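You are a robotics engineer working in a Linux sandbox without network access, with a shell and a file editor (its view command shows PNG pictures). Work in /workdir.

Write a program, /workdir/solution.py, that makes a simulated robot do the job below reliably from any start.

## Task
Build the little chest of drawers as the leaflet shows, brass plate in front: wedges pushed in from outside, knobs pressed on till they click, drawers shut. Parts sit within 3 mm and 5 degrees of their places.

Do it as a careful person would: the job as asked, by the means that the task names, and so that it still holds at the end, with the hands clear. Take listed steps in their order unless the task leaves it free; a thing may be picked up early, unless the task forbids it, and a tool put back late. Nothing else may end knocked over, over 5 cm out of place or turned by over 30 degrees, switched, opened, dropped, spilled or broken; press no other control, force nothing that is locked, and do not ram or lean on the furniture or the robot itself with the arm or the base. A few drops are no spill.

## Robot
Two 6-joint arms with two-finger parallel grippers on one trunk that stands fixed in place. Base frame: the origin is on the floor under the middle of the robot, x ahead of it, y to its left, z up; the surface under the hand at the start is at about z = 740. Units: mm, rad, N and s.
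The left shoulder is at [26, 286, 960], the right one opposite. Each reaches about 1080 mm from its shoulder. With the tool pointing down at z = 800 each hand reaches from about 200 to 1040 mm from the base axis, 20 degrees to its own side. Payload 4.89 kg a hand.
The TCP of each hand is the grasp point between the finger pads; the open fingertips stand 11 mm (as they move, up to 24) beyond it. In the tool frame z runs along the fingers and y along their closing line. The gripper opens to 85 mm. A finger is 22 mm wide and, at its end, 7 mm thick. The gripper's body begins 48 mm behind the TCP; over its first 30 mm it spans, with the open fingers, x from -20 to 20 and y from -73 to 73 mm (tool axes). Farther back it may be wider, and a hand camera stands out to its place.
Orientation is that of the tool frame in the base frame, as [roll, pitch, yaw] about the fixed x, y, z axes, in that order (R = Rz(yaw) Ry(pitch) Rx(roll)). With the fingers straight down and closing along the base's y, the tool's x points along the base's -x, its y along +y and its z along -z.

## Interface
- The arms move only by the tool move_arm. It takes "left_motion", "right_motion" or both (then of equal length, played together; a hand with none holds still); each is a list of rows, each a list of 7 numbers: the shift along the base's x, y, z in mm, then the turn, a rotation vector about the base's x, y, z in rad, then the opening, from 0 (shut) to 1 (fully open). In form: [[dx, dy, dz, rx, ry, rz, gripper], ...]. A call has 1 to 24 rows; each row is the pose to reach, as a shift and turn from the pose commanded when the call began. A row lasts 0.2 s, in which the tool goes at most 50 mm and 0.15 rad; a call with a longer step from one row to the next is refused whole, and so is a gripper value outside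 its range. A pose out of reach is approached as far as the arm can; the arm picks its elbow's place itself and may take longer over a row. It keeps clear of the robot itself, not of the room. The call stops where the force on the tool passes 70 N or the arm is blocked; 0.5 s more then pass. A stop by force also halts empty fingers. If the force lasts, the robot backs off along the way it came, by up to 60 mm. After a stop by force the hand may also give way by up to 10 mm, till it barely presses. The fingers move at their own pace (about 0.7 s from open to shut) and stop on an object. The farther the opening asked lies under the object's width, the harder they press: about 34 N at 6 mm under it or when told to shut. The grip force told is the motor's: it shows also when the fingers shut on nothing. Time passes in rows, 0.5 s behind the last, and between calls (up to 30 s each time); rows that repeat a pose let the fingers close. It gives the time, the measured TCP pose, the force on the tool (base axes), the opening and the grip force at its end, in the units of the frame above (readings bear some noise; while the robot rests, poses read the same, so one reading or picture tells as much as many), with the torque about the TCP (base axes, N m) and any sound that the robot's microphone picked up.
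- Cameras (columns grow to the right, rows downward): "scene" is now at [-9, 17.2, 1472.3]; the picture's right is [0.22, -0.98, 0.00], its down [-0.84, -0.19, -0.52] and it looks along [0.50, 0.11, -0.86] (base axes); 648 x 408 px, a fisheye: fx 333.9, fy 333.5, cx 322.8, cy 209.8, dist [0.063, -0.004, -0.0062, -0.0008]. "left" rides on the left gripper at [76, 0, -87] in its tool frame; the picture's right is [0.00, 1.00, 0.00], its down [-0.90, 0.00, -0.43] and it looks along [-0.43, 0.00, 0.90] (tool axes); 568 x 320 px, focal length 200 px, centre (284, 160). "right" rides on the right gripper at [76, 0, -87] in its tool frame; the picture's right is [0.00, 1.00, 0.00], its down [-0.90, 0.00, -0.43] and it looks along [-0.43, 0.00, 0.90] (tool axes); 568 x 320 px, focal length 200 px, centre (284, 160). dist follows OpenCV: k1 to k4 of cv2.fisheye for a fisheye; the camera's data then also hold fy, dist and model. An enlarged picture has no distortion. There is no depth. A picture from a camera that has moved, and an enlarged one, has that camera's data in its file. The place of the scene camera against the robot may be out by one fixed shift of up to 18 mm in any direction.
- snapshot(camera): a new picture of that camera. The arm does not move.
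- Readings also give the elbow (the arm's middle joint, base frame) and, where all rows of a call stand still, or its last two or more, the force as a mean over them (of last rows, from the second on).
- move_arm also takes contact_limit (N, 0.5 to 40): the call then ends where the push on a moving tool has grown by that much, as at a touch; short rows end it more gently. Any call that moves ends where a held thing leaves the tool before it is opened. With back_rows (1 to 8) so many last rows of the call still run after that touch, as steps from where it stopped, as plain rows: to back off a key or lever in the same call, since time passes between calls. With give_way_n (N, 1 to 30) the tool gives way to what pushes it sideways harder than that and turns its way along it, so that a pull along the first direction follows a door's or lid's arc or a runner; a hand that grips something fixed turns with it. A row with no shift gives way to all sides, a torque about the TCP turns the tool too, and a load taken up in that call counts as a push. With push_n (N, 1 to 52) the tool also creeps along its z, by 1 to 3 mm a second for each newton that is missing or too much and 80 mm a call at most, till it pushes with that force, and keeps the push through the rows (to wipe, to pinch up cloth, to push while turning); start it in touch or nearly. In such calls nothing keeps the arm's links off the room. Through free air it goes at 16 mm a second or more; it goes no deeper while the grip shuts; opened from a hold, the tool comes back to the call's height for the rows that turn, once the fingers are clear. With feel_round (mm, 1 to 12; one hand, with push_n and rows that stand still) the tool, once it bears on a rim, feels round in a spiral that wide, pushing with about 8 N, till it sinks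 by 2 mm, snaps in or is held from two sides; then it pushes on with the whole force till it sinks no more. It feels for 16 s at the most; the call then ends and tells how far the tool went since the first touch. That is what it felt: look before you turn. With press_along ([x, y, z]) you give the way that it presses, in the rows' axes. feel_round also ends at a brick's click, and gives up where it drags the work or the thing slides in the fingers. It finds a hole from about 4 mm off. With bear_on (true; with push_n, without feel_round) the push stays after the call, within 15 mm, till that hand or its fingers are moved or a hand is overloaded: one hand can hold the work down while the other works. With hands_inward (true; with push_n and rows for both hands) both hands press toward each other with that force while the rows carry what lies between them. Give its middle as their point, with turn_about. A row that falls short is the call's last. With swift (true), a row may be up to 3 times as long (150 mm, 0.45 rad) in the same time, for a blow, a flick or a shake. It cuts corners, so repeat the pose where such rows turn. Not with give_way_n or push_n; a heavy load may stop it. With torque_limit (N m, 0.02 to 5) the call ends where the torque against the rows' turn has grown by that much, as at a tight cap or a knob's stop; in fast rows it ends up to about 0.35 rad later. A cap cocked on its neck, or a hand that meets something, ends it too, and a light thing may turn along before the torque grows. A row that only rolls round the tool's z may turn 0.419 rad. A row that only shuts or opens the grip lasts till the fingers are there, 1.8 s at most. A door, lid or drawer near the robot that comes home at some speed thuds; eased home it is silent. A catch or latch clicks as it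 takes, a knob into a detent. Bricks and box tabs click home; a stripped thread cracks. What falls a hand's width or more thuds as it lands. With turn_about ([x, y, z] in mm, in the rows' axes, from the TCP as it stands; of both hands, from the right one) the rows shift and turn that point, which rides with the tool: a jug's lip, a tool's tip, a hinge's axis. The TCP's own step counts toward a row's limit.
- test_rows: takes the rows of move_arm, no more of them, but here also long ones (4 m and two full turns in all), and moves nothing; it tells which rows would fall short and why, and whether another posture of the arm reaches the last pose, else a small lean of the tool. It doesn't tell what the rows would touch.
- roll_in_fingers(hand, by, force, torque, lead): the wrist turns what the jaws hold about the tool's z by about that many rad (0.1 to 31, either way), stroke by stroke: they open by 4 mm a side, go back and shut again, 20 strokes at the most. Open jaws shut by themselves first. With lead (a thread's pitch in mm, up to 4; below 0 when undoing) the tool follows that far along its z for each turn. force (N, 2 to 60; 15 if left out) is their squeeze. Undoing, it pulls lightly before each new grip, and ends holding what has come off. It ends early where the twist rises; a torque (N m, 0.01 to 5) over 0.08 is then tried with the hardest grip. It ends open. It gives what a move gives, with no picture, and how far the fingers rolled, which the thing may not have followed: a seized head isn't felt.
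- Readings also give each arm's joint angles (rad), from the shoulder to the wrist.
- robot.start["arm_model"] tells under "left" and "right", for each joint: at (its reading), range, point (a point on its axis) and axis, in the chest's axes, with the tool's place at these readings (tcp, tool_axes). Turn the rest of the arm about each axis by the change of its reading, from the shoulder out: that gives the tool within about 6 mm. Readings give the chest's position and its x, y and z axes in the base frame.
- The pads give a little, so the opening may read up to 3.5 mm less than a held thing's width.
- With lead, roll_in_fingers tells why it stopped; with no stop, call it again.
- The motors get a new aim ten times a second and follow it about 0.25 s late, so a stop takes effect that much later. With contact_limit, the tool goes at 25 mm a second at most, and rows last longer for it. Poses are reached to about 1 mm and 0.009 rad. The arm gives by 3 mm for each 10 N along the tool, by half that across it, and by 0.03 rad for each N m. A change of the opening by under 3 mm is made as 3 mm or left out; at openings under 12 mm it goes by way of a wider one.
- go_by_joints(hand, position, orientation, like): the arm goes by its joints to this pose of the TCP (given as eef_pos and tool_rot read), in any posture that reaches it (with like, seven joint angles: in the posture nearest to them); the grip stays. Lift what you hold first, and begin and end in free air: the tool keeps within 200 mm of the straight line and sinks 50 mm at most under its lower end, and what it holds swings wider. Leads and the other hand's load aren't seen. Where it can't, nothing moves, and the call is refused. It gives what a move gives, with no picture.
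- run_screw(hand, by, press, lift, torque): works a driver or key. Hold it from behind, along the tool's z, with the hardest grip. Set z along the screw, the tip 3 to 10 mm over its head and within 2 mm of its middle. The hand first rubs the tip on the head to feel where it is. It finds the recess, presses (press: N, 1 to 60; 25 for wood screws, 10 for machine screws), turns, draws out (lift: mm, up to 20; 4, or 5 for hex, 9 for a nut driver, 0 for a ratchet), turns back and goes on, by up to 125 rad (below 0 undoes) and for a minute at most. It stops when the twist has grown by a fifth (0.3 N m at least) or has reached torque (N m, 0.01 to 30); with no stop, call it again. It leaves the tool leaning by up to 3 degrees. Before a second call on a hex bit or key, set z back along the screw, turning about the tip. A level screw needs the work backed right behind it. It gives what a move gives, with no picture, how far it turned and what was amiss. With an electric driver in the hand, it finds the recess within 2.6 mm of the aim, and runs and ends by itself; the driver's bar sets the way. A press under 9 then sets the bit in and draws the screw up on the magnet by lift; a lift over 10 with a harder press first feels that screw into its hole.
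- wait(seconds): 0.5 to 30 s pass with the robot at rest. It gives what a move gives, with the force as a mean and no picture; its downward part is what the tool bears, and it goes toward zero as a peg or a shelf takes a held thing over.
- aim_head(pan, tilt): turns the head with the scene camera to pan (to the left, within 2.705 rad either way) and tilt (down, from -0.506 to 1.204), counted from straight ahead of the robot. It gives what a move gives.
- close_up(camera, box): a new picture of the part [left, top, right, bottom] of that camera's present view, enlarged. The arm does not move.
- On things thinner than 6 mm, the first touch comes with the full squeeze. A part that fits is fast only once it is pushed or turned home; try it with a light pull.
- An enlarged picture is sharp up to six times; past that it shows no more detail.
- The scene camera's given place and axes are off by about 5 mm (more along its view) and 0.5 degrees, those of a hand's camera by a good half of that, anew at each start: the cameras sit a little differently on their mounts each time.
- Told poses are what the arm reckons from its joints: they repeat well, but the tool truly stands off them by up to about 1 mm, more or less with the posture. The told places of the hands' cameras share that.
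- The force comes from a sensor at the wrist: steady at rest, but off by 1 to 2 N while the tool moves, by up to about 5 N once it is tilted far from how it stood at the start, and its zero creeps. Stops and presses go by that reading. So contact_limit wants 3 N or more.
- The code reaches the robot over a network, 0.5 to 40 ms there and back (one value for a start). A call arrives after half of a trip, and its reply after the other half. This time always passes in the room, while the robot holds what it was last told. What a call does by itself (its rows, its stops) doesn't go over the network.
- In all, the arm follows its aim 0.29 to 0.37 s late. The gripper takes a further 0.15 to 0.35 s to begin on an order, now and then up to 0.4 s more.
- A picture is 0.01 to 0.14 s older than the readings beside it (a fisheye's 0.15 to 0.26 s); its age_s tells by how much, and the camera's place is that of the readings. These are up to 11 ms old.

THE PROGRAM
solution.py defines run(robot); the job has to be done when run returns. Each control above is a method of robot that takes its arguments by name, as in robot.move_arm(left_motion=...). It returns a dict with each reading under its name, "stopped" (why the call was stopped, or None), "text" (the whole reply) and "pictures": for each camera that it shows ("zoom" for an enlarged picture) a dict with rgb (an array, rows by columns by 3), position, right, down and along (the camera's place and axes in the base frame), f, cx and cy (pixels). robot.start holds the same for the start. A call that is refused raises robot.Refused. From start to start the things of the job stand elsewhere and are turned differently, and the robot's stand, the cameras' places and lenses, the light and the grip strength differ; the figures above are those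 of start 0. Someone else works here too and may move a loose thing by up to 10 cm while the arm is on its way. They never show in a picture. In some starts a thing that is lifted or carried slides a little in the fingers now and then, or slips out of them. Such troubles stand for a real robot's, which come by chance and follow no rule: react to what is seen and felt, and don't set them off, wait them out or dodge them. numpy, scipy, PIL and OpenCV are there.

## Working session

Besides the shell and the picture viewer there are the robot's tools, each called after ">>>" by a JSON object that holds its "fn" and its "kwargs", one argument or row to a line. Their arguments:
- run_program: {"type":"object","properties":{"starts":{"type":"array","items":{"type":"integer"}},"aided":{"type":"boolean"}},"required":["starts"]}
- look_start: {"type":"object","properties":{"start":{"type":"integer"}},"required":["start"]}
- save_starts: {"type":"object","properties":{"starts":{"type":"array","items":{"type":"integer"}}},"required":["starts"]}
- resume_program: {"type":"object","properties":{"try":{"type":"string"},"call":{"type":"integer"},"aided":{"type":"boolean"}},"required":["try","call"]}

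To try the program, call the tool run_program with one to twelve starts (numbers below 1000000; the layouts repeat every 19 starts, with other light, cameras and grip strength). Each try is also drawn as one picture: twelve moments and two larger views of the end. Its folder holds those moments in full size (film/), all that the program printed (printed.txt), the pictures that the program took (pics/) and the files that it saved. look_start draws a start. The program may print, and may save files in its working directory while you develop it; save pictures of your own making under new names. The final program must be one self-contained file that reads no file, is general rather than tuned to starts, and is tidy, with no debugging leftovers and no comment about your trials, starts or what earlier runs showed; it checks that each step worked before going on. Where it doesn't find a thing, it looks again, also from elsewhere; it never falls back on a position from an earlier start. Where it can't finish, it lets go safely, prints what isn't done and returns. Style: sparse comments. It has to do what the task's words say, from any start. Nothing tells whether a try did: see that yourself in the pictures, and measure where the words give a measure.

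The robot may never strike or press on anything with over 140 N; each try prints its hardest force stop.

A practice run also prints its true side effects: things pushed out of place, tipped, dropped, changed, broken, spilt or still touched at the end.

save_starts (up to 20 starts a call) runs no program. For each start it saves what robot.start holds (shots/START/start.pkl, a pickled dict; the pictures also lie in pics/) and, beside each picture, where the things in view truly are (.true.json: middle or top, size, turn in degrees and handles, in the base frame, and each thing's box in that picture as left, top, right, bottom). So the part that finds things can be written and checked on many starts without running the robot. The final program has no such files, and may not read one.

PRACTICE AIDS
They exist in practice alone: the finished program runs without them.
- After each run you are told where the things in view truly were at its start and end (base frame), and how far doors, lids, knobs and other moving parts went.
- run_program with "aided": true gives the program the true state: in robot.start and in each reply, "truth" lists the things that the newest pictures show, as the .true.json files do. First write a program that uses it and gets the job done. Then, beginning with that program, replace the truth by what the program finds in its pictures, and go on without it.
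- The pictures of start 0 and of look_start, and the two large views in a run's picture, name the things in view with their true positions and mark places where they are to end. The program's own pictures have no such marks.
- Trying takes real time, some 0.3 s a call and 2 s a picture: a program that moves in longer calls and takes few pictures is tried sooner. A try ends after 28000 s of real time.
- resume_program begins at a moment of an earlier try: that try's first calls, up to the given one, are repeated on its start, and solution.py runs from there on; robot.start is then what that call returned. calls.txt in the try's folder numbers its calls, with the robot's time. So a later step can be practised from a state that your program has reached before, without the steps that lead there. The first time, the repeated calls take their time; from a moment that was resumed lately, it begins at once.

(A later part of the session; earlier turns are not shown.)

```bash
cd /workdir && cat src/d_vision.py src/e_find.py
```

```text
# ---------------------------------------------------------------- seeing

class View:
    """An undistorted picture and the pose of its camera (x right, y down, z along)."""

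    def __init__(self, picture, correction=np.eye(4)):
        self.rgb = np.asarray(picture['rgb'])
        self.f, self.centre = picture['f'], np.array([picture['cx'], picture['cy']])
        self.size = np.array(self.rgb.shape[1::-1])
        self.told = camera_pose(picture)
        self.pose = self.told @ correction
        self.tone = cv2.GaussianBlur(self.rgb.astype(np.float32), (0, 0), 0.7)
        self.blockers = []

    @property
    def eye(self):
        return self.pose[:3, 3]

    def project(self, points):
        local = (points - self.eye) @ self.pose[:3, :3]
        return self.centre + self.f * local[..., :2] / np.maximum(local[..., 2:], 1.0)

    def rays(self, pixels):
        flat = (np.asarray(pixels, float) - self.centre) / self.f
        return np.concatenate([flat, np.ones_like(flat[..., :1])], -1) @ self.pose[:3, :3].T

    def on_plane(self, pixels, height):
        rays = self.rays(pixels)
        return self.eye + rays * (height - self.eye[2]) / np.minimum(rays[..., 2:], -1e-3)

    def pixel_size(self, point):
        return max((point - self.eye) @ self.pose[:3, 2], 30.0) / self.f

    def shows(self, points, others=(), border=3):
        pixels = self.project(points)
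        seen = ((pixels > border) & (pixels < self.size - border)).all(1)
        for shape, pose, margin in [(*other, -0.005) for other in others] + self.blockers:
            if seen.any():
                back = inv(pose)
                seen[seen] = ~shape.hides(place(back, points[seen]), place(back, self.eye), margin)
        return seen

    def sample(self, image, pixels):
        where = (pixels - 0.5).astype(np.float32)
        return cv2.remap(image, where[..., 0], where[..., 1], cv2.INTER_LINEAR, borderMode=cv2.BORDER_REPLICATE)


def camera_pose(picture):
    pose = shift(*picture['position'])
    pose[:3, :3] = Rotation.from_matrix(np.array([picture[k] for k in ('right', 'down', 'along')]).T).as_matrix()
    return pose


def visible_edges(view, shape, pose, others=()):
    """Edge points in sight: their pixels, their normals in the picture, and how a step of the pose shifts them."""
    eye = place(inv(pose), view.eye)
    sight = unit(eye - shape.points)
    outline = (sight * shape.n1).sum(1) * (sight * shape.n2).sum(1) < 0
    keep = np.flatnonzero((outline | ~shape.soft) & (np.abs((sight * shape.along).sum(1)) < 0.97))
    keep = keep[view.shows(place(pose, shape.points[keep]), [(shape, pose), *others])]
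    points = place(pose, shape.points[keep])
    pixels = view.project(points)
    along = unit(view.project(points + 0.1 * shape.along[keep] @ pose[:3, :3].T) - pixels)
    normals, local = along[:, ::-1] * [1, -1], (points - view.eye) @ view.pose[:3, :3]
    slope = (np.c_[normals, -(normals * local[:, :2]).sum(1) / local[:, 2]] * view.f / local[:, 2:]) @ view.pose[:3, :3].T
    return pixels, normals, np.c_[slope, np.cross(points - pose[:3, 3], slope)]


def edge_hold(view, shape, pose, others):
    """How firmly the edges that the view would show fix the shape's pose, as an information matrix."""
    slopes = visible_edges(view, shape, pose, others)[2] / np.repeat([1, shape.radius], 3)
    return slopes.T @ slopes + 0.1 * np.eye(6)


class EdgeScan:
    """Contrast across a shape's edges in one view."""
    STEP = 0.5

    def __init__(self, view, shape, pose, others, spread):
        pixels, normals, self.jacobian = visible_edges(view, shape, pose, others)
        self.count = len(pixels)
        if not self.count:
            return
        self.reach = int(np.clip(np.linalg.norm(self.jacobian @ spread, axis=1).max() + 4, 5, 70) / self.STEP)
        self.offsets = np.arange(-self.reach, self.reach + 1) * self.STEP
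        lines = pixels[:, None] + normals[:, None] * (np.arange(-self.reach - 2, self.reach + 3) * self.STEP)[:, None]
        aside = normals[:, None, ::-1] * [1, -1]
        tones = np.mean([view.sample(view.tone, lines + k * aside) for k in (-2, -1, 0, 1, 2)], axis=0)
        rise = tones[:, 4:] - tones[:, :-4]
        self.contrast = np.linalg.norm(rise, axis=2)
        relative = ((rise / (tones[:, :-4] + rise / 2 + 25)) ** 2).sum(2)
        self.strength = relative / (relative + 0.12 ** 2)

    def score(self, steps, blur):
        """Summed edge strength after each of the steps."""
        stride = 1 + self.count // 200
        merit = cv2.GaussianBlur(self.strength[::stride], (0, 1), max(blur / self.STEP, 0.5))
        columns = (steps @ self.jacobian[::stride].T / self.STEP + self.reach).astype(np.float32)
        rows = np.broadcast_to(np.arange(len(merit), dtype=np.float32), columns.shape)
        return stride * cv2.remap(merit, columns, rows, cv2.INTER_NEAREST, borderMode=cv2.BORDER_REPLICATE).sum(1)

    def nearest(self, step, width):
        """For each point the offset and weight of the edge that best explains it after the step."""
        left, mid, right = self.contrast[:, :-2], self.contrast[:, 1:-1], self.contrast[:, 2:]
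        peak = (mid > left) & (mid >= right)
        offsets = self.offsets[1:-1] + self.STEP * 0.5 * (right - left) / np.maximum(2 * mid - left - right, 1e-6) * peak
        miss = offsets - (self.jacobian @ step)[:, None]
        weight = peak * self.strength[:, 1:-1] * np.exp(-0.5 * (miss / width) ** 2)
        best = np.arange(self.count), weight.argmax(1)
        return offsets[best], weight[best]


def leeway(shifts, turns, frame=np.eye(4)):
    """Columns: how far a pose may be off along (mm) and about (degrees) the frame's axes."""
    axes = frame[:3, :3]
    return np.block([[axes * shifts, np.zeros((3, 3))], [np.zeros((3, 3)), axes * rad(turns)]])


class Fit:
    """The pose, near a guess, at which a shape's edges lie on those in the views."""

    def __init__(self, views, shape, guess, spread, others=(), search=True):
        self.pose, self.match, self.count, self.information = guess, 0.0, 0, np.zeros((6, 6))
        used = np.zeros(6)
        for stage in range(0 if search else 1, 3):
            scans = [EdgeScan(view, shape, self.pose, others, spread * (stage == 0)) for view in views]
            scans = [scan for scan in scans if scan.count]
            self.count = sum(scan.count for scan in scans)
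            if self.count < 8:
                self.match = 0.0
                return
            change = self._search(scans, spread) if stage == 0 else np.zeros(6)
            change = self._settle(scans, spread, used, change, (1.5, 1.0, 0.7)[stage])
            used += change
            self.pose = moved(self.pose, spread @ change)
        self.match = np.concatenate([scan.nearest(spread @ change, 1.0)[1] for scan in scans]).mean()

    @staticmethod
    def _search(scans, spread):
        random = np.random.default_rng(0)
        swing = np.median(np.concatenate([np.linalg.norm(scan.jacobian @ spread, axis=1) for scan in scans]))
        best = np.zeros((1, 6))
        for scale, count in ((1.0, 4000), (0.3, 2000), (0.12, 1000), (0.05, 600)):
            tries = best[random.integers(len(best), size=count)] + scale * random.uniform(-1, 1, (count, 6))
            tries = np.vstack([best, np.clip(tries, -1.1, 1.1)])
            scores = sum(scan.score(tries @ spread.T, max(0.12 * scale * swing, 0.5)) for scan in scans)
            best = tries[np.argsort(-scores * (1 - 0.01 * (tries ** 2).sum(1)))[:12]]
        return best[0]

    def _settle(self, scans, spread, used, change, width):
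        jacobian = np.vstack([scan.jacobian for scan in scans])
        slopes = jacobian @ spread
        for _ in range(4):
            offsets, weights = map(np.concatenate, zip(*(scan.nearest(spread @ change, width) for scan in scans)))
            weights = weights * 0.5
            change = np.linalg.solve(slopes.T @ (slopes * weights[:, None]) + 4 * np.eye(6),
                                     slopes.T @ (weights * offsets) - 4 * used)
        self.information = jacobian.T @ (jacobian * weights[:, None])
        return change


def calibrated(sightings, doubt, height):
    """The camera's offset from its told pose that makes several fits of one resting part agree.

    Returns that offset, the part's pose and the worst disagreement left. Sightings are (view, fit) pairs."""
    start = flattened(sightings[0][1].pose)
    start[2, 3] = sightings[0][1].pose[2, 3]

    def misses(change):
        offset, pose = moved(np.eye(4), change[:6]), moved(start, np.r_[change[6:9], 0, 0, change[9]])
        rows = [change[:6] / doubt, [(pose[2, 3] - height) / 0.3]]
        for view, fit in sightings:
            expected = view.pose @ inv(view.told @ offset) @ pose
            noise = np.linalg.inv(fit.information + 1e-3 * np.eye(6)) + np.diag([0.2] * 3 + [0.001] * 3) ** 2
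            rows.append(np.linalg.solve(np.linalg.cholesky(noise), step_between(fit.pose, expected)))
        return np.concatenate(rows)

    change = least_squares(misses, np.zeros(10), x_scale=[1, 1, 1, 0.003, 0.003, 0.003, 1, 1, 1, 0.01]).x
    return moved(np.eye(4), change[:6]), moved(start, np.r_[change[6:9], 0, 0, change[9]]), np.abs(misses(change)).max()


def reconciled(fits, guesses, spreads, discord):
    """Poses of things that best explain their fits, keyed by (view, thing), in two views.

    All that view 1 shows may be off by one step within the discord. The poses are keyed like the fits."""
    links = {}
    for view, thing in itertools.product((0, 1), range(len(guesses))):
        lever = np.eye(6)
        lever[:3, 3:] = np.cross(guesses[thing][:3, 3] - guesses[0][:3, 3], np.eye(3))
        links[view, thing] = np.hstack([spread * (i == thing) for i, spread in enumerate(spreads)] + [view * lever @ discord])
    normal = 4 * np.eye(6 * len(guesses) + 6) + sum(links[key].T @ fit.information @ links[key] for key, fit in fits.items())
    pull = sum(links[key].T @ fit.information @ step_between(guesses[key[1]], fit.pose) for key, fit in fits.items())
    change = np.linalg.solve(normal, pull)
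    return {key: moved(guesses[key[1]], link @ change) for key, link in links.items()}


def flattened(pose):
    return shift(*pose[:3, 3]) @ turn(Z, heading_of(pose[:3, 0]))


def stitched(pictures, f=900.0):
    """One picture from several enlargements of the same camera's view."""
    spans = [(np.array([(0, 0), p['rgb'].shape[1::-1]]) - (p['cx'], p['cy'])) * f / p['f'] for p in pictures]
    low, high = np.min(spans, axis=(0, 1)), np.max(spans, axis=(0, 1))
    width, height = (high - low).astype(int)
    total, weight = np.zeros((height, width, 3), np.float32), np.full((height, width, 1), 1e-6, np.float32)
    for picture, span in zip(pictures, spans):
        scale = f / picture['f']
        warp = np.c_[np.eye(2) * scale, span[0] - low + (scale - 1) / 2]
        rows, columns = (np.minimum(np.arange(n), np.arange(n)[::-1]) for n in picture['rgb'].shape[:2])
        fade = cv2.warpAffine(np.minimum.outer(rows, columns).astype(np.float32), warp, (width, height))[..., None]
        total += fade * cv2.warpAffine(picture['rgb'], warp, (width, height), borderMode=cv2.BORDER_REPLICATE)
        weight += fade
    return {**pictures[0], 'rgb': (total / weight).astype(np.uint8), 'f': f, 'cx': -low[0], 'cy': -low[1]}


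# ---------------------------------------------------------------- finding

# Per colour: middle and spread of log(red/green), log(blue/green) against the table's, and the range of brightness.
TINTS = {'green': ((0.0, 0.0), (0.08, 0.12), (-1.2, 0.6)), 'dark': ((0.49, -0.08), (0.1, 0.12), (-1.5, -0.05)),
         'red': ((0.7, -0.26), (0.1, 0.14), (-1.4, 0.5)), 'pale': ((0.28, -0.05), (0.09, 0.12), (-0.6, 1.2)),
         'blond': ((0.35, -0.16), (0.08, 0.1), (-0.7, 0.8)), 'white': ((0.24, 0.06), (0.12, 0.14), (-0.3, 1.5)),
         'black': ((0.3, 0.0), (0.3, 0.3), (-9.0, -1.0))}
WOOD = ('dark', 'red', 'pale', 'blond')


def tint_of(rgb):
    red, green, blue = np.log(cv2.GaussianBlur(rgb.astype(np.float32), (0, 0), 1.0) + 6).transpose(2, 0, 1)
    return np.dstack([red - green, blue - green, green])


def table_tint(rgb):
    tints = tint_of(rgb)[::3, ::3].reshape(-1, 3)
    tints = tints[(tints[:, 1] < 0.1) & (tints[:, 2] > 3)]
    return np.median(tints[tints[:, 0] < np.percentile(tints[:, 0], 3) + 0.08], axis=0)


class Colours(dict):
    """For each colour, how well each pixel of a view has it."""

    def __init__(self, view, reference):
        super().__init__()
        self.tints = tint_of(view.rgb) - reference.astype(np.float32)

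    def __missing__(self, name):
        if isinstance(name, tuple):
            self[name] = np.max([self[one] for one in name], axis=0)
        else:
            middle, spread, (least, most) = TINTS[name]
            off = (((self.tints[..., :2] - np.float32(middle)) / np.float32(spread)) ** 2).sum(2)
            self[name] = 1 / (1 + (off / 2.5) ** 2) * ((self.tints[..., 2] > least) & (self.tints[..., 2] < most))
        return self[name]


def outline(view, shape, pose, size, origin=(0, 0), scale=1.0):
    mask = np.zeros(size, np.uint8)
    for solid in shape.solids:
        corners = ((view.project(place(pose, solid)) - origin) * scale - 0.5).clip(-5000, 5000)
        cv2.fillConvexPoly(mask, cv2.convexHull(np.rint(corners * 16).astype(np.int32)), 1, shift=4)
    return mask


def patches(view, mask, shape, rests, period):
    """Poses at which the shape's outline fits a patch of the mask, with their scores, best first."""
    rows, columns = np.nonzero(mask[::3, ::3] > 0.5)
    found = []
    for rest in rests:
        height = place(rest, shape.middle)[2]
        spots = view.on_plane(np.c_[columns, rows] * 3.0, height)
        cells, counts = np.unique(np.round(spots[:, :2] / (1.2 * shape.radius)), axis=0, return_counts=True)
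        for cell, count in sorted(zip(cells, counts), key=lambda pair: -pair[1])[:40]:
            spot = np.r_[cell * 1.2 * shape.radius, height]
            scale = min(20 * view.pixel_size(spot) / shape.radius, 1.5)
            if count * (3 * scale) ** 2 < 25 or np.hypot(*spot[:2]) > 1300:
                continue
            centre = view.project(spot)
            warp = np.c_[np.eye(2) * 2 * scale, 96 - (centre - 0.5) * 2 * scale - 0.5]
            patch = cv2.resize(cv2.warpAffine(mask, warp, (192, 192)), (96, 96), interpolation=cv2.INTER_AREA)
            spectrum, best = fft.rfft2(patch), []
            for heading in range(0, period, 12):
                pose = shift(*spot[:2]) @ turn(Z, heading) @ rest
                inside = outline(view, shape, pose, (60, 60), centre - 30 / scale, scale).astype(np.float32)
                around = cv2.dilate(inside, np.ones((5, 5))) - inside
                stencil = inside / max(inside.sum(), 1) - 0.7 * around / max(around.sum(), 1)
                _, score, _, at = cv2.minMaxLoc(fft.irfft2(spectrum * fft.rfft2(stencil, (96, 96)).conj())[:37, :37])
                best.append((score, shift(*(view.on_plane(centre + (np.array(at) - 18) / scale, height) - spot)) @ pose))
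            found += [one for i, one in enumerate(best) if best[i - 1][0] <= one[0] > best[(i + 1) % len(best)][0]]
    distinct = []
    for score, pose in sorted(found, key=lambda one: -one[0])[:80]:
        gaps = (gap_between(pose, other) for _, other in distinct)
        if score > 0.3 and not any(distance < 0.3 * shape.radius and angle < 20 for distance, angle in gaps):
            distinct.append((score, pose))
    return distinct


class Table:
    """The table top as a rectangle; its frame has x along the front edge and y away from the robot."""

    def __init__(self, view):
        mask = cv2.morphologyEx((view.colours['green'] > 0.5).astype(np.uint8), cv2.MORPH_OPEN, np.ones((7, 7)))
        edges = cv2.findContours(mask, cv2.RETR_EXTERNAL, cv2.CHAIN_APPROX_SIMPLE)[0]
        edge = np.vstack([one for one in edges if cv2.contourArea(one) > 0.03 * mask.sum()])
        corners = view.on_plane(cv2.approxPolyDP(cv2.convexHull(edge), 4, True)[:, 0], TABLE)
        sides = (np.roll(corners, 1, axis=0) - corners) @ [1, 1j, 0]
        heading = np.degrees(np.angle((sides ** 4 / np.abs(sides) ** 2).sum())) / 4
        self.pose = shift(z=TABLE) @ turn(Z, wrapped(heading + 112, 90) - 112)
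        local = place(inv(self.pose), corners)[:, :2]
        self.low, self.high = local.min(0), local.max(0)

    def margin(self, points):
        """How far inside the table's edges the points lie."""
        local = place(inv(self.pose), points)[..., :2]
        return np.minimum(local - self.low, self.high - local).min(-1)

    def in_view(self, view):
        corners = place(self.pose, box(*np.c_[self.low, self.high], (0,)))
        steps = np.linspace(0, 1, 60)[:, None, None, None]
        points = (corners * steps + corners[:, None] * (1 - steps)).reshape(-1, 3)
        points = points[(points - view.eye) @ view.pose[:3, 2] > 30]
        mask = np.zeros(view.size[::-1], np.uint8)
        if len(points):
            cv2.fillConvexPoly(mask, cv2.convexHull(view.project(points).astype(np.int32)), 1)
        return mask


class Thing:
    """Its pixel tells where the head saw it; it is sure once a hand has seen it there."""

    def __init__(self, kind, pose, shape=None):
        self.kind, self.pose, self.shape = kind, pose, shape or SHAPES[kind]
        self.pixel, self.sure = None, False

    @property
    def middle(self):
        return place(self.pose, self.shape.middle)


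class Scene:
    """What is known of the table and the things on it."""

    def __init__(self, table=None):
        self.table, self.things = table, []
        self.wanted = collections.Counter(['leaflet', 'plinth', 'rack', 'knob block'] + [kind for kind, _, _ in PLACES])
        self.built = [(SHAPES['plinth'], LEVEL)]
        self.chest_shape = SHAPES['plinth']

    def all(self, kind):
        return [thing for thing in self.things if thing.kind == kind]

    def missing(self, kind):
        return self.wanted[kind] - len(self.all(kind))

    def besides(self, *things):
        return [(thing.shape, thing.pose) for thing in self.things if thing not in things]

    def add(self, thing):
        self.things.append(thing)
        self.wanted[thing.kind] += 1

    def remove(self, thing):
        self.things.remove(thing)
        self.wanted[thing.kind] -= 1

    def riders(self, thing):
        """The parts that stand in the thing, if it is the rack or the block."""
        return [part for kind, seat in SEATS.get(thing.kind, []) for part in self.all(kind)
                if gap_between(part.pose, thing.pose @ seat)[0] < 10]

    def move(self, thing, pose):
        for part in self.riders(thing):
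            part.pose = pose @ inv(thing.pose) @ part.pose
        thing.pose = pose

    def build_in(self, thing, slot):
        self.remove(thing)
        self.built.append((thing.shape, slot))
        self.chest_shape = self.all('plinth')[0].shape = Group(self.built)

    def in_sight(self, view, thing):
        points = place(thing.pose, thing.shape.skin[::1 + len(thing.shape.skin) // 100])
        return view.shows(points, self.besides(thing)).mean()

    def sureness(self, view, thing, fit, others=None):
        """Edge match times the share of the thing's face that has its colour."""
        kind, shape = thing.kind, thing.shape
        points = place(fit.pose, shape.skin[::1 + len(shape.skin) // 300])
        points = points[view.shows(points, self.besides(thing) if others is None else others)]
        if len(points) < 5:
            return 0.0
        colour = ('dark', 'black') if kind == 'knob' else COLOUR[kind] if shape is SHAPES[kind] else WOOD
        own, green = (view.sample(view.colours[name], view.project(points)[None]).mean() for name in (colour, 'green'))
        return fit.match * min(1.0, own / 0.5) * min(1.0, 1.1 - green) ** 3

    def search(self, view, kind, shape=None, count=1, rests=None, rise=2.0):
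        """Up to so many poses of the kind in the parts of the view that no known thing explains."""
        shape = shape or (self.chest_shape if kind == 'plinth' else SHAPES[kind])
        mask = view.colours[COLOUR[kind] if shape is SHAPES[kind] else WOOD].copy()
        mask[self.table.in_view(view) == 0] = 0.3
        for other, pose in self.besides():
            mask[cv2.dilate(outline(view, other, pose, mask.shape), np.ones((3, 3))) > 0] = 0.3
        rests = [resting(shape, rest) for rest in rests or RESTS.get(kind, [LEVEL])]
        spots = patches(view, mask, shape, rests, PERIOD.get(kind, 360))
        spots = [one for one in spots if self.table.margin(place(one[1], shape.middle)) > 0]
        slack, fits = 3 + 0.08 * shape.radius, []
        for score, pose in spots[:4 + 3 * count]:
            if score > 0.7 * spots[min(2 * count, len(spots)) - 1][0]:
                fit = Fit([view], shape, pose, leeway((slack, slack, rise), (0, 0, 10)), self.besides())
                fits.append((self.sureness(view, Thing(kind, pose, shape), fit), score, fit.pose))
        found = []
        for sureness, score, pose in sorted(fits, key=lambda one: -one[0] * one[1] ** 0.5):
            if sureness > 0.45 and all(np.linalg.norm(place(pose, shape.middle) - place(other, shape.middle))
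                                       > 0.8 * shape.radius for other in found):
                found.append(pose)
        return found[:count]

    def find_leaflet(self, view):
        """Its foot is a straight white edge along the table, with green in front and at both ends."""
        xs, ys = (np.arange(low, high, 5.0) for low, high in zip(self.table.low, self.table.high))
        ground = place(self.table.pose, np.stack(np.broadcast_arrays(xs, ys[:, None], 0), -1))
        lead = view.sample(view.colours['white'] - view.colours['green'], view.project(ground))
        across, deep = np.meshgrid(*[np.arange(-50, 51) * 5.0] * 2)
        best = -np.inf, None
        for angle in range(-30, 31, 2):
            x, y = place(turn(Z, -angle), np.stack([across, deep, 0 * deep], -1)).transpose(2, 0, 1)[:2]
            inside = (np.abs(x) < 210) & (y > 0) & (y < 25)
            around = (np.abs(x) < 240) & (np.abs(y) < 25) & ~inside
            scores = cv2.filter2D(lead, -1, inside / inside.sum() - around / around.sum(), borderType=cv2.BORDER_CONSTANT)
            _, score, _, (column, row) = cv2.minMaxLoc(scores)
            best = max(best, (score, self.table.pose @ shift(xs[column], ys[row]) @ turn(Z, angle)), key=lambda one: one[0])
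        if best[0] > 0.9:
            self.things.append(Thing('leaflet', Fit([view], SHAPES['leaflet'], best[1], leeway((25, 8, 2), (0, 0, 2))).pose))

    def refit(self, view, thing, slack):
        """The thing's pose in the view, if it is within the slack of where it was."""
        spin = 0 if thing.kind == 'knob' and thing.pose[2, 2] > 0.9 else slack
        fit = Fit([view], thing.shape, thing.pose, leeway((slack, slack, 1), (0, 0, spin)), self.besides(thing))
        return fit.pose if self.sureness(view, thing, fit) > 0.45 else None

    def touch_up(self, view, centre):
        """Takes the poses of a thing's neighbours from a close view."""
        for thing in self.things:
            if thing is not centre and thing.kind != 'leaflet' and not thing.sure and self.in_sight(view, thing) > 0.6:
                pose = self.refit(view, thing, 5)
                if pose is not None:
                    thing.pose, thing.sure = pose, True

    def review(self, view):
        """Forgets the things that the view should show and does not."""
        for thing in list(self.things):
            if thing.kind != 'leaflet' and self.in_sight(view, thing) > 0.4:
                pose = self.refit(view, thing, 7)
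                if pose is None or np.any(np.array(gap_between(pose, thing.pose)) > (6, 4)):
                    self.things.remove(thing)
                if pose is not None and thing not in self.things:
                    self.things.append(Thing(thing.kind, pose, thing.shape))

    def discover(self, view):
        """Looks for all that is missing."""
        if self.missing('leaflet'):
            self.find_leaflet(view)
        for kind in ('plinth', 'cover', 'rack', 'knob block', 'drawer', 'shelf', *IN_RACK, 'wedge', 'knob'):
            if kind == 'rack' and self.missing(kind):
                parts = [part for part in IN_RACK if self.missing(part)]
                group = Group([(SHAPES[kind], LEVEL)] + [(SHAPES[part], IN_RACK[part]) for part in parts])
                for pose in self.search(view, kind, group):
                    self.things += [Thing(kind, pose)] + [Thing(part, pose @ IN_RACK[part]) for part in parts]
                continue
            if kind == 'knob':
                for block, seat in itertools.product(self.all('knob block'), IN_BLOCK):
                    knob = Thing(kind, block.pose @ seat)
                    vacant = all(gap_between(knob.pose, known.pose)[0] > 10 for known in self.all(kind))
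                    if self.missing(kind) > 0 and vacant and self.refit(view, knob, 3) is not None:
                        self.things.append(knob)
            rests = RESTS.get(kind, [LEVEL])
            for some in (rests[:1], rests[1:]):
                if some and self.missing(kind) > 0:
                    self.things += [Thing(kind, pose) for pose in self.search(view, kind, None, self.missing(kind), some)]
        for chest in self.all('plinth'):
            chest.shape = self.chest_shape

    def clutter(self, view):
        """Points of the table that are neither bare nor hidden by a known thing."""
        known = view.colours['green'] > 0.3
        for shape, pose in self.besides():
            known |= outline(view, shape, pose, known.shape) > 0
        rows, columns = np.nonzero(cv2.erode(self.table.in_view(view) * ~known, np.ones((25, 25)))[::12, ::12])
        return view.on_plane(np.c_[columns, rows] * 12.0, TABLE)
```

```bash
cd /workdir && cat src/f_arm.py src/g_hand.py src/h_grasp.py
```

```text
# ---------------------------------------------------------------- the arms

SPAN = 85.0
UPPER_ARM, FOREARM, WRIST_OFFSET, WRIST_LINK, TOOL_LENGTH = 425.0, 392.0, 134.0, 100.0, 242.0
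TRUNK = Body([box((-300, 180), both(560), (0, 800)), box((-200, 70), both(120), (0, 1550))])
PALM = Body([box(both(20), both(40), (-140, -48))])


def fingertip(opening):
    """How far the fingertips stand beyond the tool point."""
    return np.interp(opening, (0, 13, 30, 51, 60, 73, 85), (24.1, 24.7, 23.7, 20.9, 19.0, 15.4, 11.2))


@functools.lru_cache(None)
def gripper(least, most):
    """The room that the gripper takes at all openings between the two."""
    tip, inner, outer = fingertip(least), least / 2, most / 2
    solids = [hull(box(both(20), both(outer + 22), (tip - 45,)), box(both(20), both(max(outer + 30, 48)), (tip - 62,)),
                   box(both(20), both(62 + outer / 4), (-78,))),
              hull(ring(40, -78, 8), ring(48, -95, 8), ring(48, -140, 8)),
              hull(box((35,), both(24), (-122, -98)), box((97,), both(24), (-77,)), box((108,), both(24), (-101, -122)))]
    for side in (1, -1):
        solids += [box(both(11), (side * inner, side * (outer + 7)), (tip - 8, tip)),
                   box(both(11), (side * inner, side * (outer + 13.5)), (tip - 36, tip - 7.5)),
                   hull(box(both(11), (side * inner, side * (outer + 13.5)), (tip - 32,)),
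                        box(both(15), (side * inner, side * (outer + 30)), (tip - 43, tip - 56)))]
    return Body(solids)


@functools.lru_cache(None)
def fingers(opening):
    return Body(gripper(opening, opening).solids[3:])


class Posture:
    """The elbow-up posture of an arm for one tool pose or an array of them."""

    def __init__(self, shoulder, tools):
        side, along = np.sign(shoulder[1]), tools[..., :3, 2]
        self.shoulder, self.tools = shoulder, tools
        self.wrist = tools[..., :3, 3] - TOOL_LENGTH * along
        x, y = np.moveaxis(self.wrist - shoulder, -1, 0)[:2]
        pan = np.arctan2(y, x) + side * np.arcsin(WRIST_OFFSET / np.maximum(np.hypot(x, y), WRIST_OFFSET))
        self.outward = side * np.stack([-np.sin(pan), np.cos(pan), 0 * pan], -1)
        self.link = side * unit(np.cross(along, self.outward))
        self.line = self.wrist - WRIST_LINK * self.link + WRIST_OFFSET * self.outward - shoulder
        self.spare = UPPER_ARM + FOREARM - np.linalg.norm(self.line, axis=-1)
        self.roll = np.degrees(np.arctan2((self.link * tools[..., :3, 1]).sum(-1), -(self.link * tools[..., :3, 0]).sum(-1)))
        self.tilt = np.degrees(np.arccos(np.clip(-along[..., 2], -1, 1)))
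        self.possible = (self.spare > 10) & (self.spare < 600) & (np.abs(self.roll) < 168) & (self.tilt < 66)

    def strain(self):
        cost = 3 * np.exp(-self.spare.clip(0) / 35) + 0.2 * (self.roll / 120) ** 2 + (self.roll / 165) ** 10
        return np.where(self.possible, cost, np.inf)

    def arm_balls(self):
        """Centres and radii of balls that cover the arm down to the gripper."""
        length = np.linalg.norm(self.line)
        ahead = (UPPER_ARM ** 2 - FOREARM ** 2 + length ** 2) / (2 * length)
        up = np.sign(self.shoulder[1]) * unit(np.cross(self.line, self.outward))
        elbow = self.shoulder + self.line * ahead / length + up * np.sqrt(max(UPPER_ARM ** 2 - ahead ** 2, 0))
        end, inward, along = self.shoulder + self.line, -WRIST_OFFSET * self.outward, self.tools[:3, 2]
        links = [(self.shoulder + inward, elbow + inward, 70, 8), (elbow + inward, elbow, 70, 3), (elbow, end, 52, 9),
                 (end - 0.1 * inward, end + inward, 50, 5), (end + inward - 20 * self.link, self.wrist, 50, 4),
                 (self.wrist - 20 * along, self.wrist + 100 * along, 48, 5)]
        return np.vstack([np.c_[np.linspace(a, b, count), np.full(count, radius)] for a, b, radius, count in links])

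    def balls(self, opening):
        hand = np.array([(0, 0, -105, 50), (0, 0, -62, 32), (80, 0, -99, 38), (48, 0, -110, 28)]
                        + [ball for y in (1, -1) for ball in ((0, y * 46, -62, 32), (0, y * (opening / 2 + 14), -25, 26),
                                                              (0, y * (opening / 2 + 5), 8, 20))], float)
        return np.vstack([self.arm_balls(), np.c_[place(self.tools, hand[:, :3]), hand[:, 3]]])


def ball_gap(some, others):
    return (cdist(some[:, :3], others[:, :3]) - some[:, 3:] - others[:, 3]).min()


def straight(a, b, length=45.0, angle=7.5):
    """Poses from a, left out, to b, in steps of at most that length and angle."""
    distance, degrees = gap_between(a, b)
    count, step = int(max(distance / length, degrees / angle)) + 1, step_between(a, b)
    return [moved(a, step * (i + 1) / count) for i in range(count)]


class Room:
    """The free room for one hand among the things, the table, the wall behind it and the other arm."""
    ENOUGH = 20.0

    def __init__(self, hand, table, things, other_arm=None):
        self.hand, self.table, self.other_arm = hand, table, other_arm
        self.clouds = [place(pose, shape.cloud).T.astype(np.float32) for shape, pose in things]
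        self.bounds = np.array([(*place(pose, shape.middle), shape.radius) for shape, pose in things]).reshape(-1, 4)

    def near(self, point, reach):
        close = np.linalg.norm(self.bounds[:, :3] - point, axis=1) < self.bounds[:, 3] + reach
        return np.hstack([self.clouds[i] for i in np.flatnonzero(close)] + [np.zeros((3, 0), np.float32)])

    def body_gap(self, body, pose, enough=ENOUGH):
        back = inv(pose).astype(np.float32)
        points = back[:3, :3] @ self.near(place(pose, body.middle), body.radius + enough) + back[:3, 3:]
        return body.gap_to(points, min(enough, place(pose, body.corners)[:, 2].min() - TABLE + 1.1))

    def arm_gap(self, tool):
        """The arm's least gap, less a margin for what the balls leave out."""
        posture = Posture(self.hand.shoulder, tool)
        if not posture.possible:
            return -np.inf
        balls = posture.balls(SPAN / 2)
        wrist = balls[17:-10]
        gaps = [(wrist[:, 2] - wrist[:, 3]).min() - TABLE - 15, -(TRUNK.depth(balls[17:, :3]) + balls[17:, 3]).max() - 10]
        if self.table is not None:
            gaps.append((self.table.high[1] - place(inv(self.table.pose), balls[:, :3])[:, 1] - balls[:, 3]).min())
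        if self.other_arm is not None:
            gaps.append(ball_gap(balls, self.other_arm) - 5)
        points = self.near(posture.wrist, 200).T[::6]
        if len(points):
            gaps.append((cdist(wrist[:, :3], points).min(1) - wrist[:, 3]).min() - 8)
        return min(gaps)

    def gap(self, tool, body, load=None):
        return min(self.body_gap(body, tool), self.arm_gap(tool), self.body_gap(load[0], tool @ load[1]) if load else np.inf)

    def clears(self, tool, body):
        return self.body_gap(body, tool, 1.6) > 1.5 and self.arm_gap(tool) > 1.5

    def swing(self, a, b):
        """Poses from a to b on a straight line, the tool turning as the wrist's joints do."""
        rolls = [Posture(self.hand.shoulder, pose).roll for pose in (a, b)]
        poses = [a]
        for share in np.linspace(0, 1, 2 + int(max(abs(rolls[1] - rolls[0]), gap_between(a, b)[1]) / 25))[1:]:
            pose = a + share * (b - a)
            along = unit(pose[:3, 2])
            across = unit(np.cross(along, X))
            pose[:3, :3] = np.c_[np.cross(across, along), across, along]
            poses.append(pose @ turn(Z, np.interp(share, (0, 1), rolls) - Posture(self.hand.shoulder, pose).roll))
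        path, last, travelled = [], a, 0.0
        fine = [pose for p, q in zip(poses, poses[1:]) for pose in straight(p, q, 10, 1.7)]
        for before, pose in zip([a] + fine, fine):
            if np.any(np.array(gap_between(last, pose)) > (48, 8.3)):
                path.append(before)
                last = before
        return path + [b]

    def path(self, a, b, body, load=None):
        """A free way from a to b that rises no higher than it must."""
        ends = min(self.gap(a, body, load), self.gap(b, body, load))
        for need, height, pull in itertools.product((np.clip(ends - 1, 8, 14), 4), (0, 30, 60, 100, 150, 210, 280), (0, 90, 200)):
            level = max(a[2, 3], b[2, 3]) + height
            tops = [shift(*(pull * unit((self.hand.shoulder - pose[:3, 3]) * (1, 1, 0)))) @ raised(pose, level - pose[2, 3])
                    for pose in (a, b)]
            if not Posture(self.hand.shoulder, np.array(tops)).possible.all():
                continue
            middle = self.swing(*tops)
            if all(self.gap(pose, body, load) > need for pose in middle[:-1] + tops):
                legs = straight(a, tops[0], 24), straight(tops[1], b, 24)
                if all(self.gap(pose, body, load) > min(ends - 1, need, 6) for pose in legs[0] + legs[1]):
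                    return straight(a, tops[0]) + middle + straight(tops[1], b)
        raise Failed(f'no free way for the {self.hand.name} hand')


class Link:
    """The robot and its latest readings."""

    def __init__(self, robot):
        self.robot, self.readings, self.rested, self.clicks = robot, robot.start, True, 0

    def call(self, name, **arguments):
        count_call()
        try:
            reply = getattr(self.robot, name)(**arguments)
        except self.robot.Refused as refusal:
            raise Failed(f'the robot refused: {refusal}') from None
        truly(reply, name)
        self.clicks += any(line.startswith('heard') and ('snap' in line or 'click' in line) for line in reply['text'].splitlines())
        if 'left_eef_pos' in reply:
            self.readings = {key: value for key, value in reply.items() if key not in ('pictures', 'truth')}
            self.rested = name == 'wait'
        return reply

    def rest(self):
        """Lets the arms creep to their end, so that the readings go with the next picture."""
        if not self.rested:
            self.call('wait', seconds=0.6)

    def close_up(self, camera, box):
        return self.call('close_up', camera=camera, box=[int(round(edge)) for edge in box])['pictures']['zoom']


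class Head:
    """The head's camera, whose told place is put right by what the hands see."""
    DOUBT = np.array([12, 12, 5, 0.008, 0.008, 0.008])

    def __init__(self, link):
        self.link, self.view, self.rise, self.error, self.anchors = link, None, 0.0, np.zeros(6), {}

    def look(self):
        self.link.call('aim_head', pan=0.0, tilt=0.9)
        self.link.rest()
        self.view = View(stitched([self.link.close_up('scene', (left, top, left + 190, top + 190))
                                   for left in (138, 318) for top in (25, 205)]))
        self.view.colours = Colours(self.view, table_tint(self.view.rgb))
        return self.amend(self.error)

    def amend(self, error):
        self.error, self.view.pose = error, moved(raised(self.view.told, self.rise), error)
        return self.view

    def learn(self, things):
        """Learns from the things that are sure, and shifts the others to match."""
        seen = [thing for thing in things if thing.pixel is not None]
        self.anchors.update({thing: np.r_[thing.pixel, thing.middle] for thing in seen if thing.sure})
        pairs = np.reshape(list(self.anchors.values()), (-1, 5))

        def misses(error):
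            return np.r_[error / self.DOUBT, (self.amend(error).project(pairs[:, 2:]) - pairs[:, :2]).ravel()]

        self.amend(least_squares(misses, self.error, x_scale=self.DOUBT, loss='soft_l1', f_scale=2.0).x)
        for thing in seen:
            if not thing.sure:
                thing.pose = shift(*self.view.on_plane(thing.pixel, thing.middle[2]) - thing.middle) @ thing.pose


class Hand:
    def __init__(self, link, name):
        start = link.robot.start
        self.link, self.name = link, name
        self.shoulder = np.add(start['chest position'], start['arm_model'][name]['point'][0])
        self.berth = shift(360, np.sign(self.shoulder[1]) * 450, 1100) @ pointing()
        self.camera = View(start['pictures'][name])
        self.mount = inv(self.pose) @ self.camera.told
        self.lens, self.tint = None, None
        self.aim, self.opening = self.pose, SPAN
        self.thing, self.grip, self.hold, self.source = None, None, None, None
        self.way_out, self.mishaps = None, collections.Counter()

    def reading(self, name):
        return np.array(self.link.readings[f'{self.name}_{name}'], float)

    @property
    def pose(self):
        pose = shift(*self.reading('eef_pos'))
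        pose[:3, :3] = Rotation.from_euler('xyz', self.reading('tool_rot')).as_matrix()
        return pose

    @property
    def width(self):
        return float(self.reading('grip_width'))

    @property
    def body(self):
        width = round(self.width if self.thing else self.opening)
        return gripper(width, width)

    @property
    def load(self):
        return (self.thing.shape, self.grip) if self.thing else None

    def balls(self):
        return Posture(self.shoulder, self.pose).balls(self.width)

    def holds(self):
        return self.hold is not None and -4.5 < self.width - self.hold.width < 3.5

    def follow(self, poses, opening=None, loaded=False, **options):
        """Moves through the poses; tells whether a touch ended the move."""
        self.opening = self.opening if opening is None else opening
        for first in range(0, len(poses), 20):
            part = poses[first:first + 20]
            rows = [[*map(float, step_between(self.aim, pose)), float(np.clip(self.opening / SPAN, 0, 1))] for pose in part]
            reply = self.link.call('move_arm', **{f'{self.name}_motion': rows}, **options)
            heard(reply)
            astray = gap_between(self.pose, part[-1])[0] > (25 if loaded else 6)
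            self.aim = self.pose if reply['stopped'] or astray or 'push_n' in options else part[-1]
            if self.thing and not self.holds():
                raise Failed(f'the {self.thing.kind} slipped out of the {self.name} hand')
            if options and (reply['stopped'] or astray):
                return True
            if reply['stopped'] or astray:
                raise Failed(f"the {self.name} hand was stopped: {reply['stopped'] or 'it fell short'}")
        return False

    def glide(self, pose, opening=None, pace=24.0, **options):
        return self.follow(straight(self.aim, pose, pace) + [pose], opening, **options)

    def corrected(self, pose):
        """The aim that takes out the arm's present lag on the way to the pose."""
        return moved(pose, step_between(self.pose, self.aim))

    def settle(self, pose, tolerance=0.45):
        self.glide(pose)
        for _ in range(3):
            distance, angle = gap_between(self.pose, pose)
            if distance < tolerance and angle < 0.2:
                break
            self.follow([self.corrected(pose)] * 2)

    def withdraw(self):
        """Leaves a tight place, or one at which the hand presses."""
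        if self.way_out is not None:
            pose, self.way_out = self.way_out, None
            self.glide(pose, pace=10, loaded=True)
            self.aim = self.aim if gap_between(self.aim, self.pose)[0] < 3 else self.pose

    def feel_in(self, start, end, force, nudges):
        """Goes from start to end, with one nudge after the other where it meets a rim; tells whether it got there."""
        for nudge in nudges:
            self.settle(nudge @ start)
            self.glide(self.corrected(nudge @ end), pace=3, contact_limit=force)
            note('   feel', step_between(nudge @ end, self.pose)[:3], self.reading('ft_force'))
            if gap_between(self.pose, nudge @ end)[0] < 3.5:
                return True
        return False

    def press(self, direction, force, depth):
        """Pushes on by up to the depth till it meets that force, then gives way till it barely presses."""
        free = self.reading('ft_force')
        self.glide(shift(*depth * direction) @ self.aim, pace=1.2, contact_limit=force)
        for _ in range(4):
            load = (free - self.reading('ft_force')) @ direction
            note('   press', load)
            if load < 2.5:
                break
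            self.follow([shift(*-direction * load / 4.5) @ self.aim], loaded=True)
        self.aim = self.pose

    def set_fingers(self, opening):
        self.follow([self.aim], opening)

    def equip(self, view, tool):
        """Notes in the view what the hand itself hides."""
        view.blockers = [(fingers(round(self.width)), tool, 0.3), (PALM, tool, 0.0)]
        return view

    def imagined(self, tool):
        """The camera's view from that tool pose, with no picture in it."""
        view = copy.copy(self.camera)
        view.pose = tool @ self.mount
        return self.equip(view, tool)

    def look(self, points=None):
        """A picture, enlarged to the points if there are any."""
        self.link.rest()
        if points is None:
            picture = self.link.call('snapshot', camera=self.name)['pictures'][self.name]
        else:
            pixels, size = self.imagined(self.pose).project(points), self.camera.size
            box = np.clip([pixels.min(0) - 3, pixels.max(0) + 3], 0, size)
            half = np.maximum((box[1] - box[0]) / 2, size / 11)
            middle = np.clip(box.mean(0), half, size - half)
            picture = self.link.close_up(self.name, np.r_[middle - half, middle + half])
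        view = View({**picture, 'position': place(self.pose, self.mount[:3, 3])}, LEVEL if self.lens is None else self.lens)
        if self.tint is None:
            self.tint = table_tint(view.rgb)
        view.colours = Colours(view, self.tint)
        return self.equip(view, self.pose)

# ---------------------------------------------------------------- grasps

class Hold:
    """A way to pinch a part: along an axis through a point, which lies so deep in the pads and so far off their middle."""

    def __init__(self, point, axis, width, depths, slides=(0,), play=10.0, cost=0.0):
        self.width, self.opening = width, min(width + play, SPAN)
        self.body = gripper(round(width + 3.2, 1), self.opening)
        self.tips = box(both(11), both(width / 2), (fingertip(width),))
        grips, costs = [], []
        for closing, angle in itertools.product((axis, -axis), range(0, 360, 5)):
            along = place(turn(axis, angle), np.roll(np.abs(axis), 1))
            frame = shift(*point)
            frame[:3, :3] = np.c_[np.cross(closing, along), closing, along]
            for depth, slide in itertools.product(depths, slides):
                grips.append(frame @ shift(-slide, 0, depth - fingertip(width)))
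                costs.append(cost + 0.2 * abs(depth - depths[0]) + 0.05 * abs(slide))
        self.grips, self.costs = np.array(grips), np.array(costs)


SIDE_HOLDS = [Hold((0, 0, 102), X, 12, (14, 9)), Hold((0, 0, 100), Y, 36, (4, 1, -2), (0, -4, 4), cost=4)]
HOLDS = {
    'plinth': [Hold((x, -1, 0), X, 51.4, (6,), play=5.6) for x in both(32)],
    'rack': [Hold((x, 0, 0), X, 46.6, (6,), play=6.3) for x in both(30)],
    'knob block': [Hold((0, 0, -6), axis, 68, (6,), (0, -12, 12), play=9) for axis in (X, Y)],
    'left side': SIDE_HOLDS,
    'right side': SIDE_HOLDS,
    'partition': [Hold((0, 0, 70), X, 12, (12, 7)), Hold((0, 0, 68), Y, 80, (4, 1, -2), (0, -4, 4), cost=4)],
    'back': [Hold((x, 0, 71), Y, 6, (12, 7, 3), play=10, cost=0.02 * abs(abs(x) - 32)) for x in (*both(22), *both(32), *both(43))],
    'cover': [Hold((0, 0, 24), Y, 16, (9, 6, 3), play=14)],
    'wedge': [Hold((-15, 0, 7), Y, 14, (2, 3.5, 0.5), (0, -3, 3, -5, 5)), Hold((0, 0, 4), X, 43.9, (1, -1), cost=1)],
    'shelf': [Hold((0, -27, 4), X, 58.3, (3.3, 2.3, 1.3, 0.3), play=9),
              Hold((0, 0, 4), X, 58.3, (3.3,), cost=0.3), Hold((0, 0, 4), Y, 80, (3.3,), cost=2)],
    'drawer': [Hold((0, -27, 24), X, 50.9, (8, 3, 0), play=9), Hold((0, 0, 21), X, 50.9, (6, 0), cost=0.3),
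               Hold((0, 27, 24), X, 50.9, (6, 0), cost=1), Hold((0, 0, 18), Y, 80, (3, -3), cost=2)],
    'knob': [Hold((0, 0, 12.5), X, 15, (7, 5.5, 4, 2.5), (0, -2, 2, -4, 4, -6, 6), play=8),
             Hold((0, 0, 12.5), X, 15, (1.6, 1.1), (0, 1.4, 2.2, 2.8), play=8, cost=1.3),
             Hold((0, 0, 5), Z, 26, (5, 3), (0, -3, 3, -6, 6), play=7, cost=1)],
}

# Turns that leave a part as it was.
ALIKE = collections.defaultdict(lambda: [LEVEL], {
    'partition': [LEVEL, turn(Z, 180)], 'back': [LEVEL, turn(Z, 180)], 'cover': [LEVEL, turn(Z, 180)],
    'shelf': [a @ b for a in (LEVEL, turn(Z, 180)) for b in (LEVEL, shift(z=8) @ turn(Y, 180))],
    'knob': [turn(Z, angle) for angle in range(0, 360, 15)],
})

# How a part goes in. How far short of home it meets the chest, is surely inside, and is let go;
# the lean of the tool towards the chest; the play above its bed; the force that tells of a rim.
Fitting = collections.namedtuple('Fitting', 'run inside short lean play force')
FITTINGS = {
    **dict.fromkeys(('left side', 'right side', 'partition'), Fitting(13, -1.5, 0, 0, 0, 16)),
    'back': Fitting(86, -1.5, 0, 0, 0, 16), 'cover': Fitting(33, -1.5, 0, 0, 0, 20), 'wedge': Fitting(30, 13, 13, 15, 1.2, 6),
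    'shelf': Fitting(80, 69, 38, 10, 0.35, 6), 'drawer': Fitting(90, 69, 42, 20, 0.35, 6), 'knob': Fitting(8, 1.5, 0, 40, 0, 5),
}
# Where the fingertips push a part home.
FACES = {'wedge': (-21.9, 0, 6.5), 'shelf': (0, -40, 4), 'drawer': (0, -40, 12), 'knob': (0, 0, 18)}
HOVER = 45.0
FIRM = 12.0

Plan = collections.namedtuple('Plan', 'hand thing hold grip alike goal cost')


def backed(tool, distance):
    return tool @ shift(z=-distance)


def grasp_plan(scene, hands, things, goals, way=-Z, lean=0, run=0, goal_costs=0.0):
    """The cheapest way for one of the hands to take one of the things and bring it to one of the goals, or None.

    Going in at a goal takes a run along the way."""
    kind, goals, options = things[0].kind, np.array(goals), []
    for hand, hold in itertools.product(hands, HOLDS[kind]):
        puts = Posture(hand.shoulder, goals[:, None] @ hold.grips)
        if way[2] < -0.5:
            off = puts.tilt / 25
        else:
            off = np.degrees(np.arccos(np.clip(puts.tools[..., :3, 2] @ pointing(heading_of(way), lean)[:3, 2], -1, 1))) / 12
        camera_ahead = puts.tools[..., :3, 0] @ (way * (1, 1, 0)) > 0.1
        put_costs = puts.strain() + np.where(off < 3, off ** 2, np.inf) + (1 + lean / 8) * camera_ahead
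        put_costs += np.reshape(goal_costs, (-1, 1))
        usable = np.flatnonzero(np.isfinite(put_costs.min(0)))
        for thing in things:
            picks = Posture(hand.shoulder, (thing.pose @ np.array(ALIKE[kind]))[:, None] @ hold.grips[usable])
            pick_costs = picks.strain() + (picks.tilt / 45) ** 2 + 2 * hand.mishaps[kind]
            pick_costs[(picks.tools[..., 2, :3] @ hold.tips.T).min(-1) + picks.tools[..., 2, 3] < TABLE + 0.5] = np.inf
            totals = hold.costs[usable] + pick_costs.min(0) + put_costs[:, usable].min(0)
            options += [(totals[k], hand, thing, hold, usable[k], pick_costs[:, k], put_costs[:, usable[k]])
                        for k in np.flatnonzero(np.isfinite(totals))]

    @functools.lru_cache(None)
    def room(hand, *without):
        other = hands[hand is hands[0]]
        return Room(hand, scene.table, scene.besides(*without), Posture(other.shoulder, other.berth).balls(SPAN))

    @functools.lru_cache(None)
    def can_put(hand, thing, hold, i, goal):
        passing = [goals[goal], *straight(goals[goal], shift(*-way * (run + 15)) @ goals[goal], 20)]
        tools = [pose @ hold.grips[i] for pose in passing] + [backed(goals[goal] @ hold.grips[i], 30)]
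        return (all(room(hand, thing, *scene.riders(thing)).clears(tool, hold.body) for tool in tools)
                and (not run or all(room(hand, thing, *scene.all('plinth')).body_gap(thing.shape, pose, 2) > 1 for pose in passing)))

    def can_pick(hand, thing, hold, i, alike):
        tool = thing.pose @ ALIKE[kind][alike] @ hold.grips[i]
        return all(room(hand).clears(pose, hold.body) for pose in (tool, backed(tool, 15), backed(tool, HOVER), raised(tool, 30), raised(tool, 70)))

    def first(costs, most, fits):
        return next((k for k in np.argsort(costs)[:most] if np.isfinite(costs[k]) and fits(k)), None)

    best = None
    for total, hand, thing, hold, i, pick_costs, put_costs in sorted(options, key=lambda option: option[0])[:2000]:
        if best and total > best.cost - 0.5:
            break
        goal = first(put_costs, 3, functools.partial(can_put, hand, thing, hold, i))
        alike = None if goal is None else first(pick_costs, 12, functools.partial(can_pick, hand, thing, hold, i))
        if alike is not None and (not best or hold.costs[i] + pick_costs[alike] + put_costs[goal] < best.cost):
            best = Plan(hand, thing, hold, hold.grips[i], ALIKE[kind][alike], goal, hold.costs[i] + pick_costs[alike] + put_costs[goal])
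    return best


def distances(thing, spots, heading, *areas):
    """How far the thing is from rectangles (middle, half size) laid at each of the spots."""
    points = place(thing.pose, thing.shape.points[::1 + len(thing.shape.points) // 100])
    local = place(turn(Z, -heading), points[None] - spots[:, None])[..., :2]
    return [np.linalg.norm((np.abs(local - middle) - half).clip(0), axis=2).min(1) for middle, half in areas]


def best_site(scene, hands):
    """Where the chest stands with its front towards the robot and room to work, and the parts that are in the way there."""
    chest = scene.all('plinth')[0]
    spots = box(np.arange(500, 800, 12), np.arange(-160, 340, 12), (TABLE + 18,))
    tools = [(0, shift(-90, 0, 115) @ pointing(0, 15)), (0, shift(64, 0, 180) @ pointing(90)),
             (1, shift(90, 0, 115) @ pointing(180, 15)), (1, shift(-32, -70, 30) @ pointing(90, 42)),
             (1, shift(-32, -90, 80) @ pointing(90, 10))]
    upright = [shift(x, 0, 30) @ pointing(heading) for x in both(32) for heading in both(90)]
    best = np.inf, None, []
    for heading in np.arange(min(heading_of(scene.table.pose[:3, 0]), -90) - 10, -64, 7.5):
        sites = np.array([shift(*spot) for spot in spots]) @ turn(Z, heading)
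        cost = 0.002 * np.linalg.norm(spots - chest.pose[:3, 3], axis=1)
        cost += sum(Posture(hands[side].shoulder, sites @ tool).strain() for side, tool in tools)
        cost += np.min([Posture(hand.shoulder, chest.pose @ grip).strain() + Posture(hand.shoulder, sites @ grip).strain()
                        for hand in hands for grip in upright], axis=0)
        for corners, least in ((box(both(96), both(56), (0,)), 25), (box(both(60), (-140,), (0,)), -200)):
            margin = scene.table.margin(spots[:, None] + place(turn(Z, heading), corners)).min(1)
            cost += np.where(margin > least, 2 * np.exp(-margin.clip(-40) / 40), np.inf)
        hindrances = {}
        for thing in scene.things:
            if thing is not chest:
                beside, ahead = distances(thing, spots, heading, ((0, 0), (96, 56)), ((0, -120), (65, 65)))
                weight, reach = {'leaflet': (5, 45), 'cover': (2, 20)}.get(thing.kind, (4, 25))
                hindrance = np.where(beside > 10, weight * np.exp(-beside / reach), np.inf)
                hindrance += {'cover': 0, 'drawer': 2, 'wedge': 0.5}.get(thing.kind, 6) * np.exp(-ahead / 15)
                if thing.kind in ('drawer', 'wedge', 'shelf', 'cover'):
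                    hindrances[thing] = hindrance
                    hindrance = hindrance.clip(max=3)
                cost += hindrance
        i = cost.argmin()
        if cost[i] < best[0]:
            best = cost[i], sites[i], [thing for thing, hindrance in hindrances.items() if hindrance[i] > 3]
    note('site', best[0], [t.kind for t in best[2]])
    if best[1] is None:
        raise Failed('there is no room for the chest')
    return best[1:]
```

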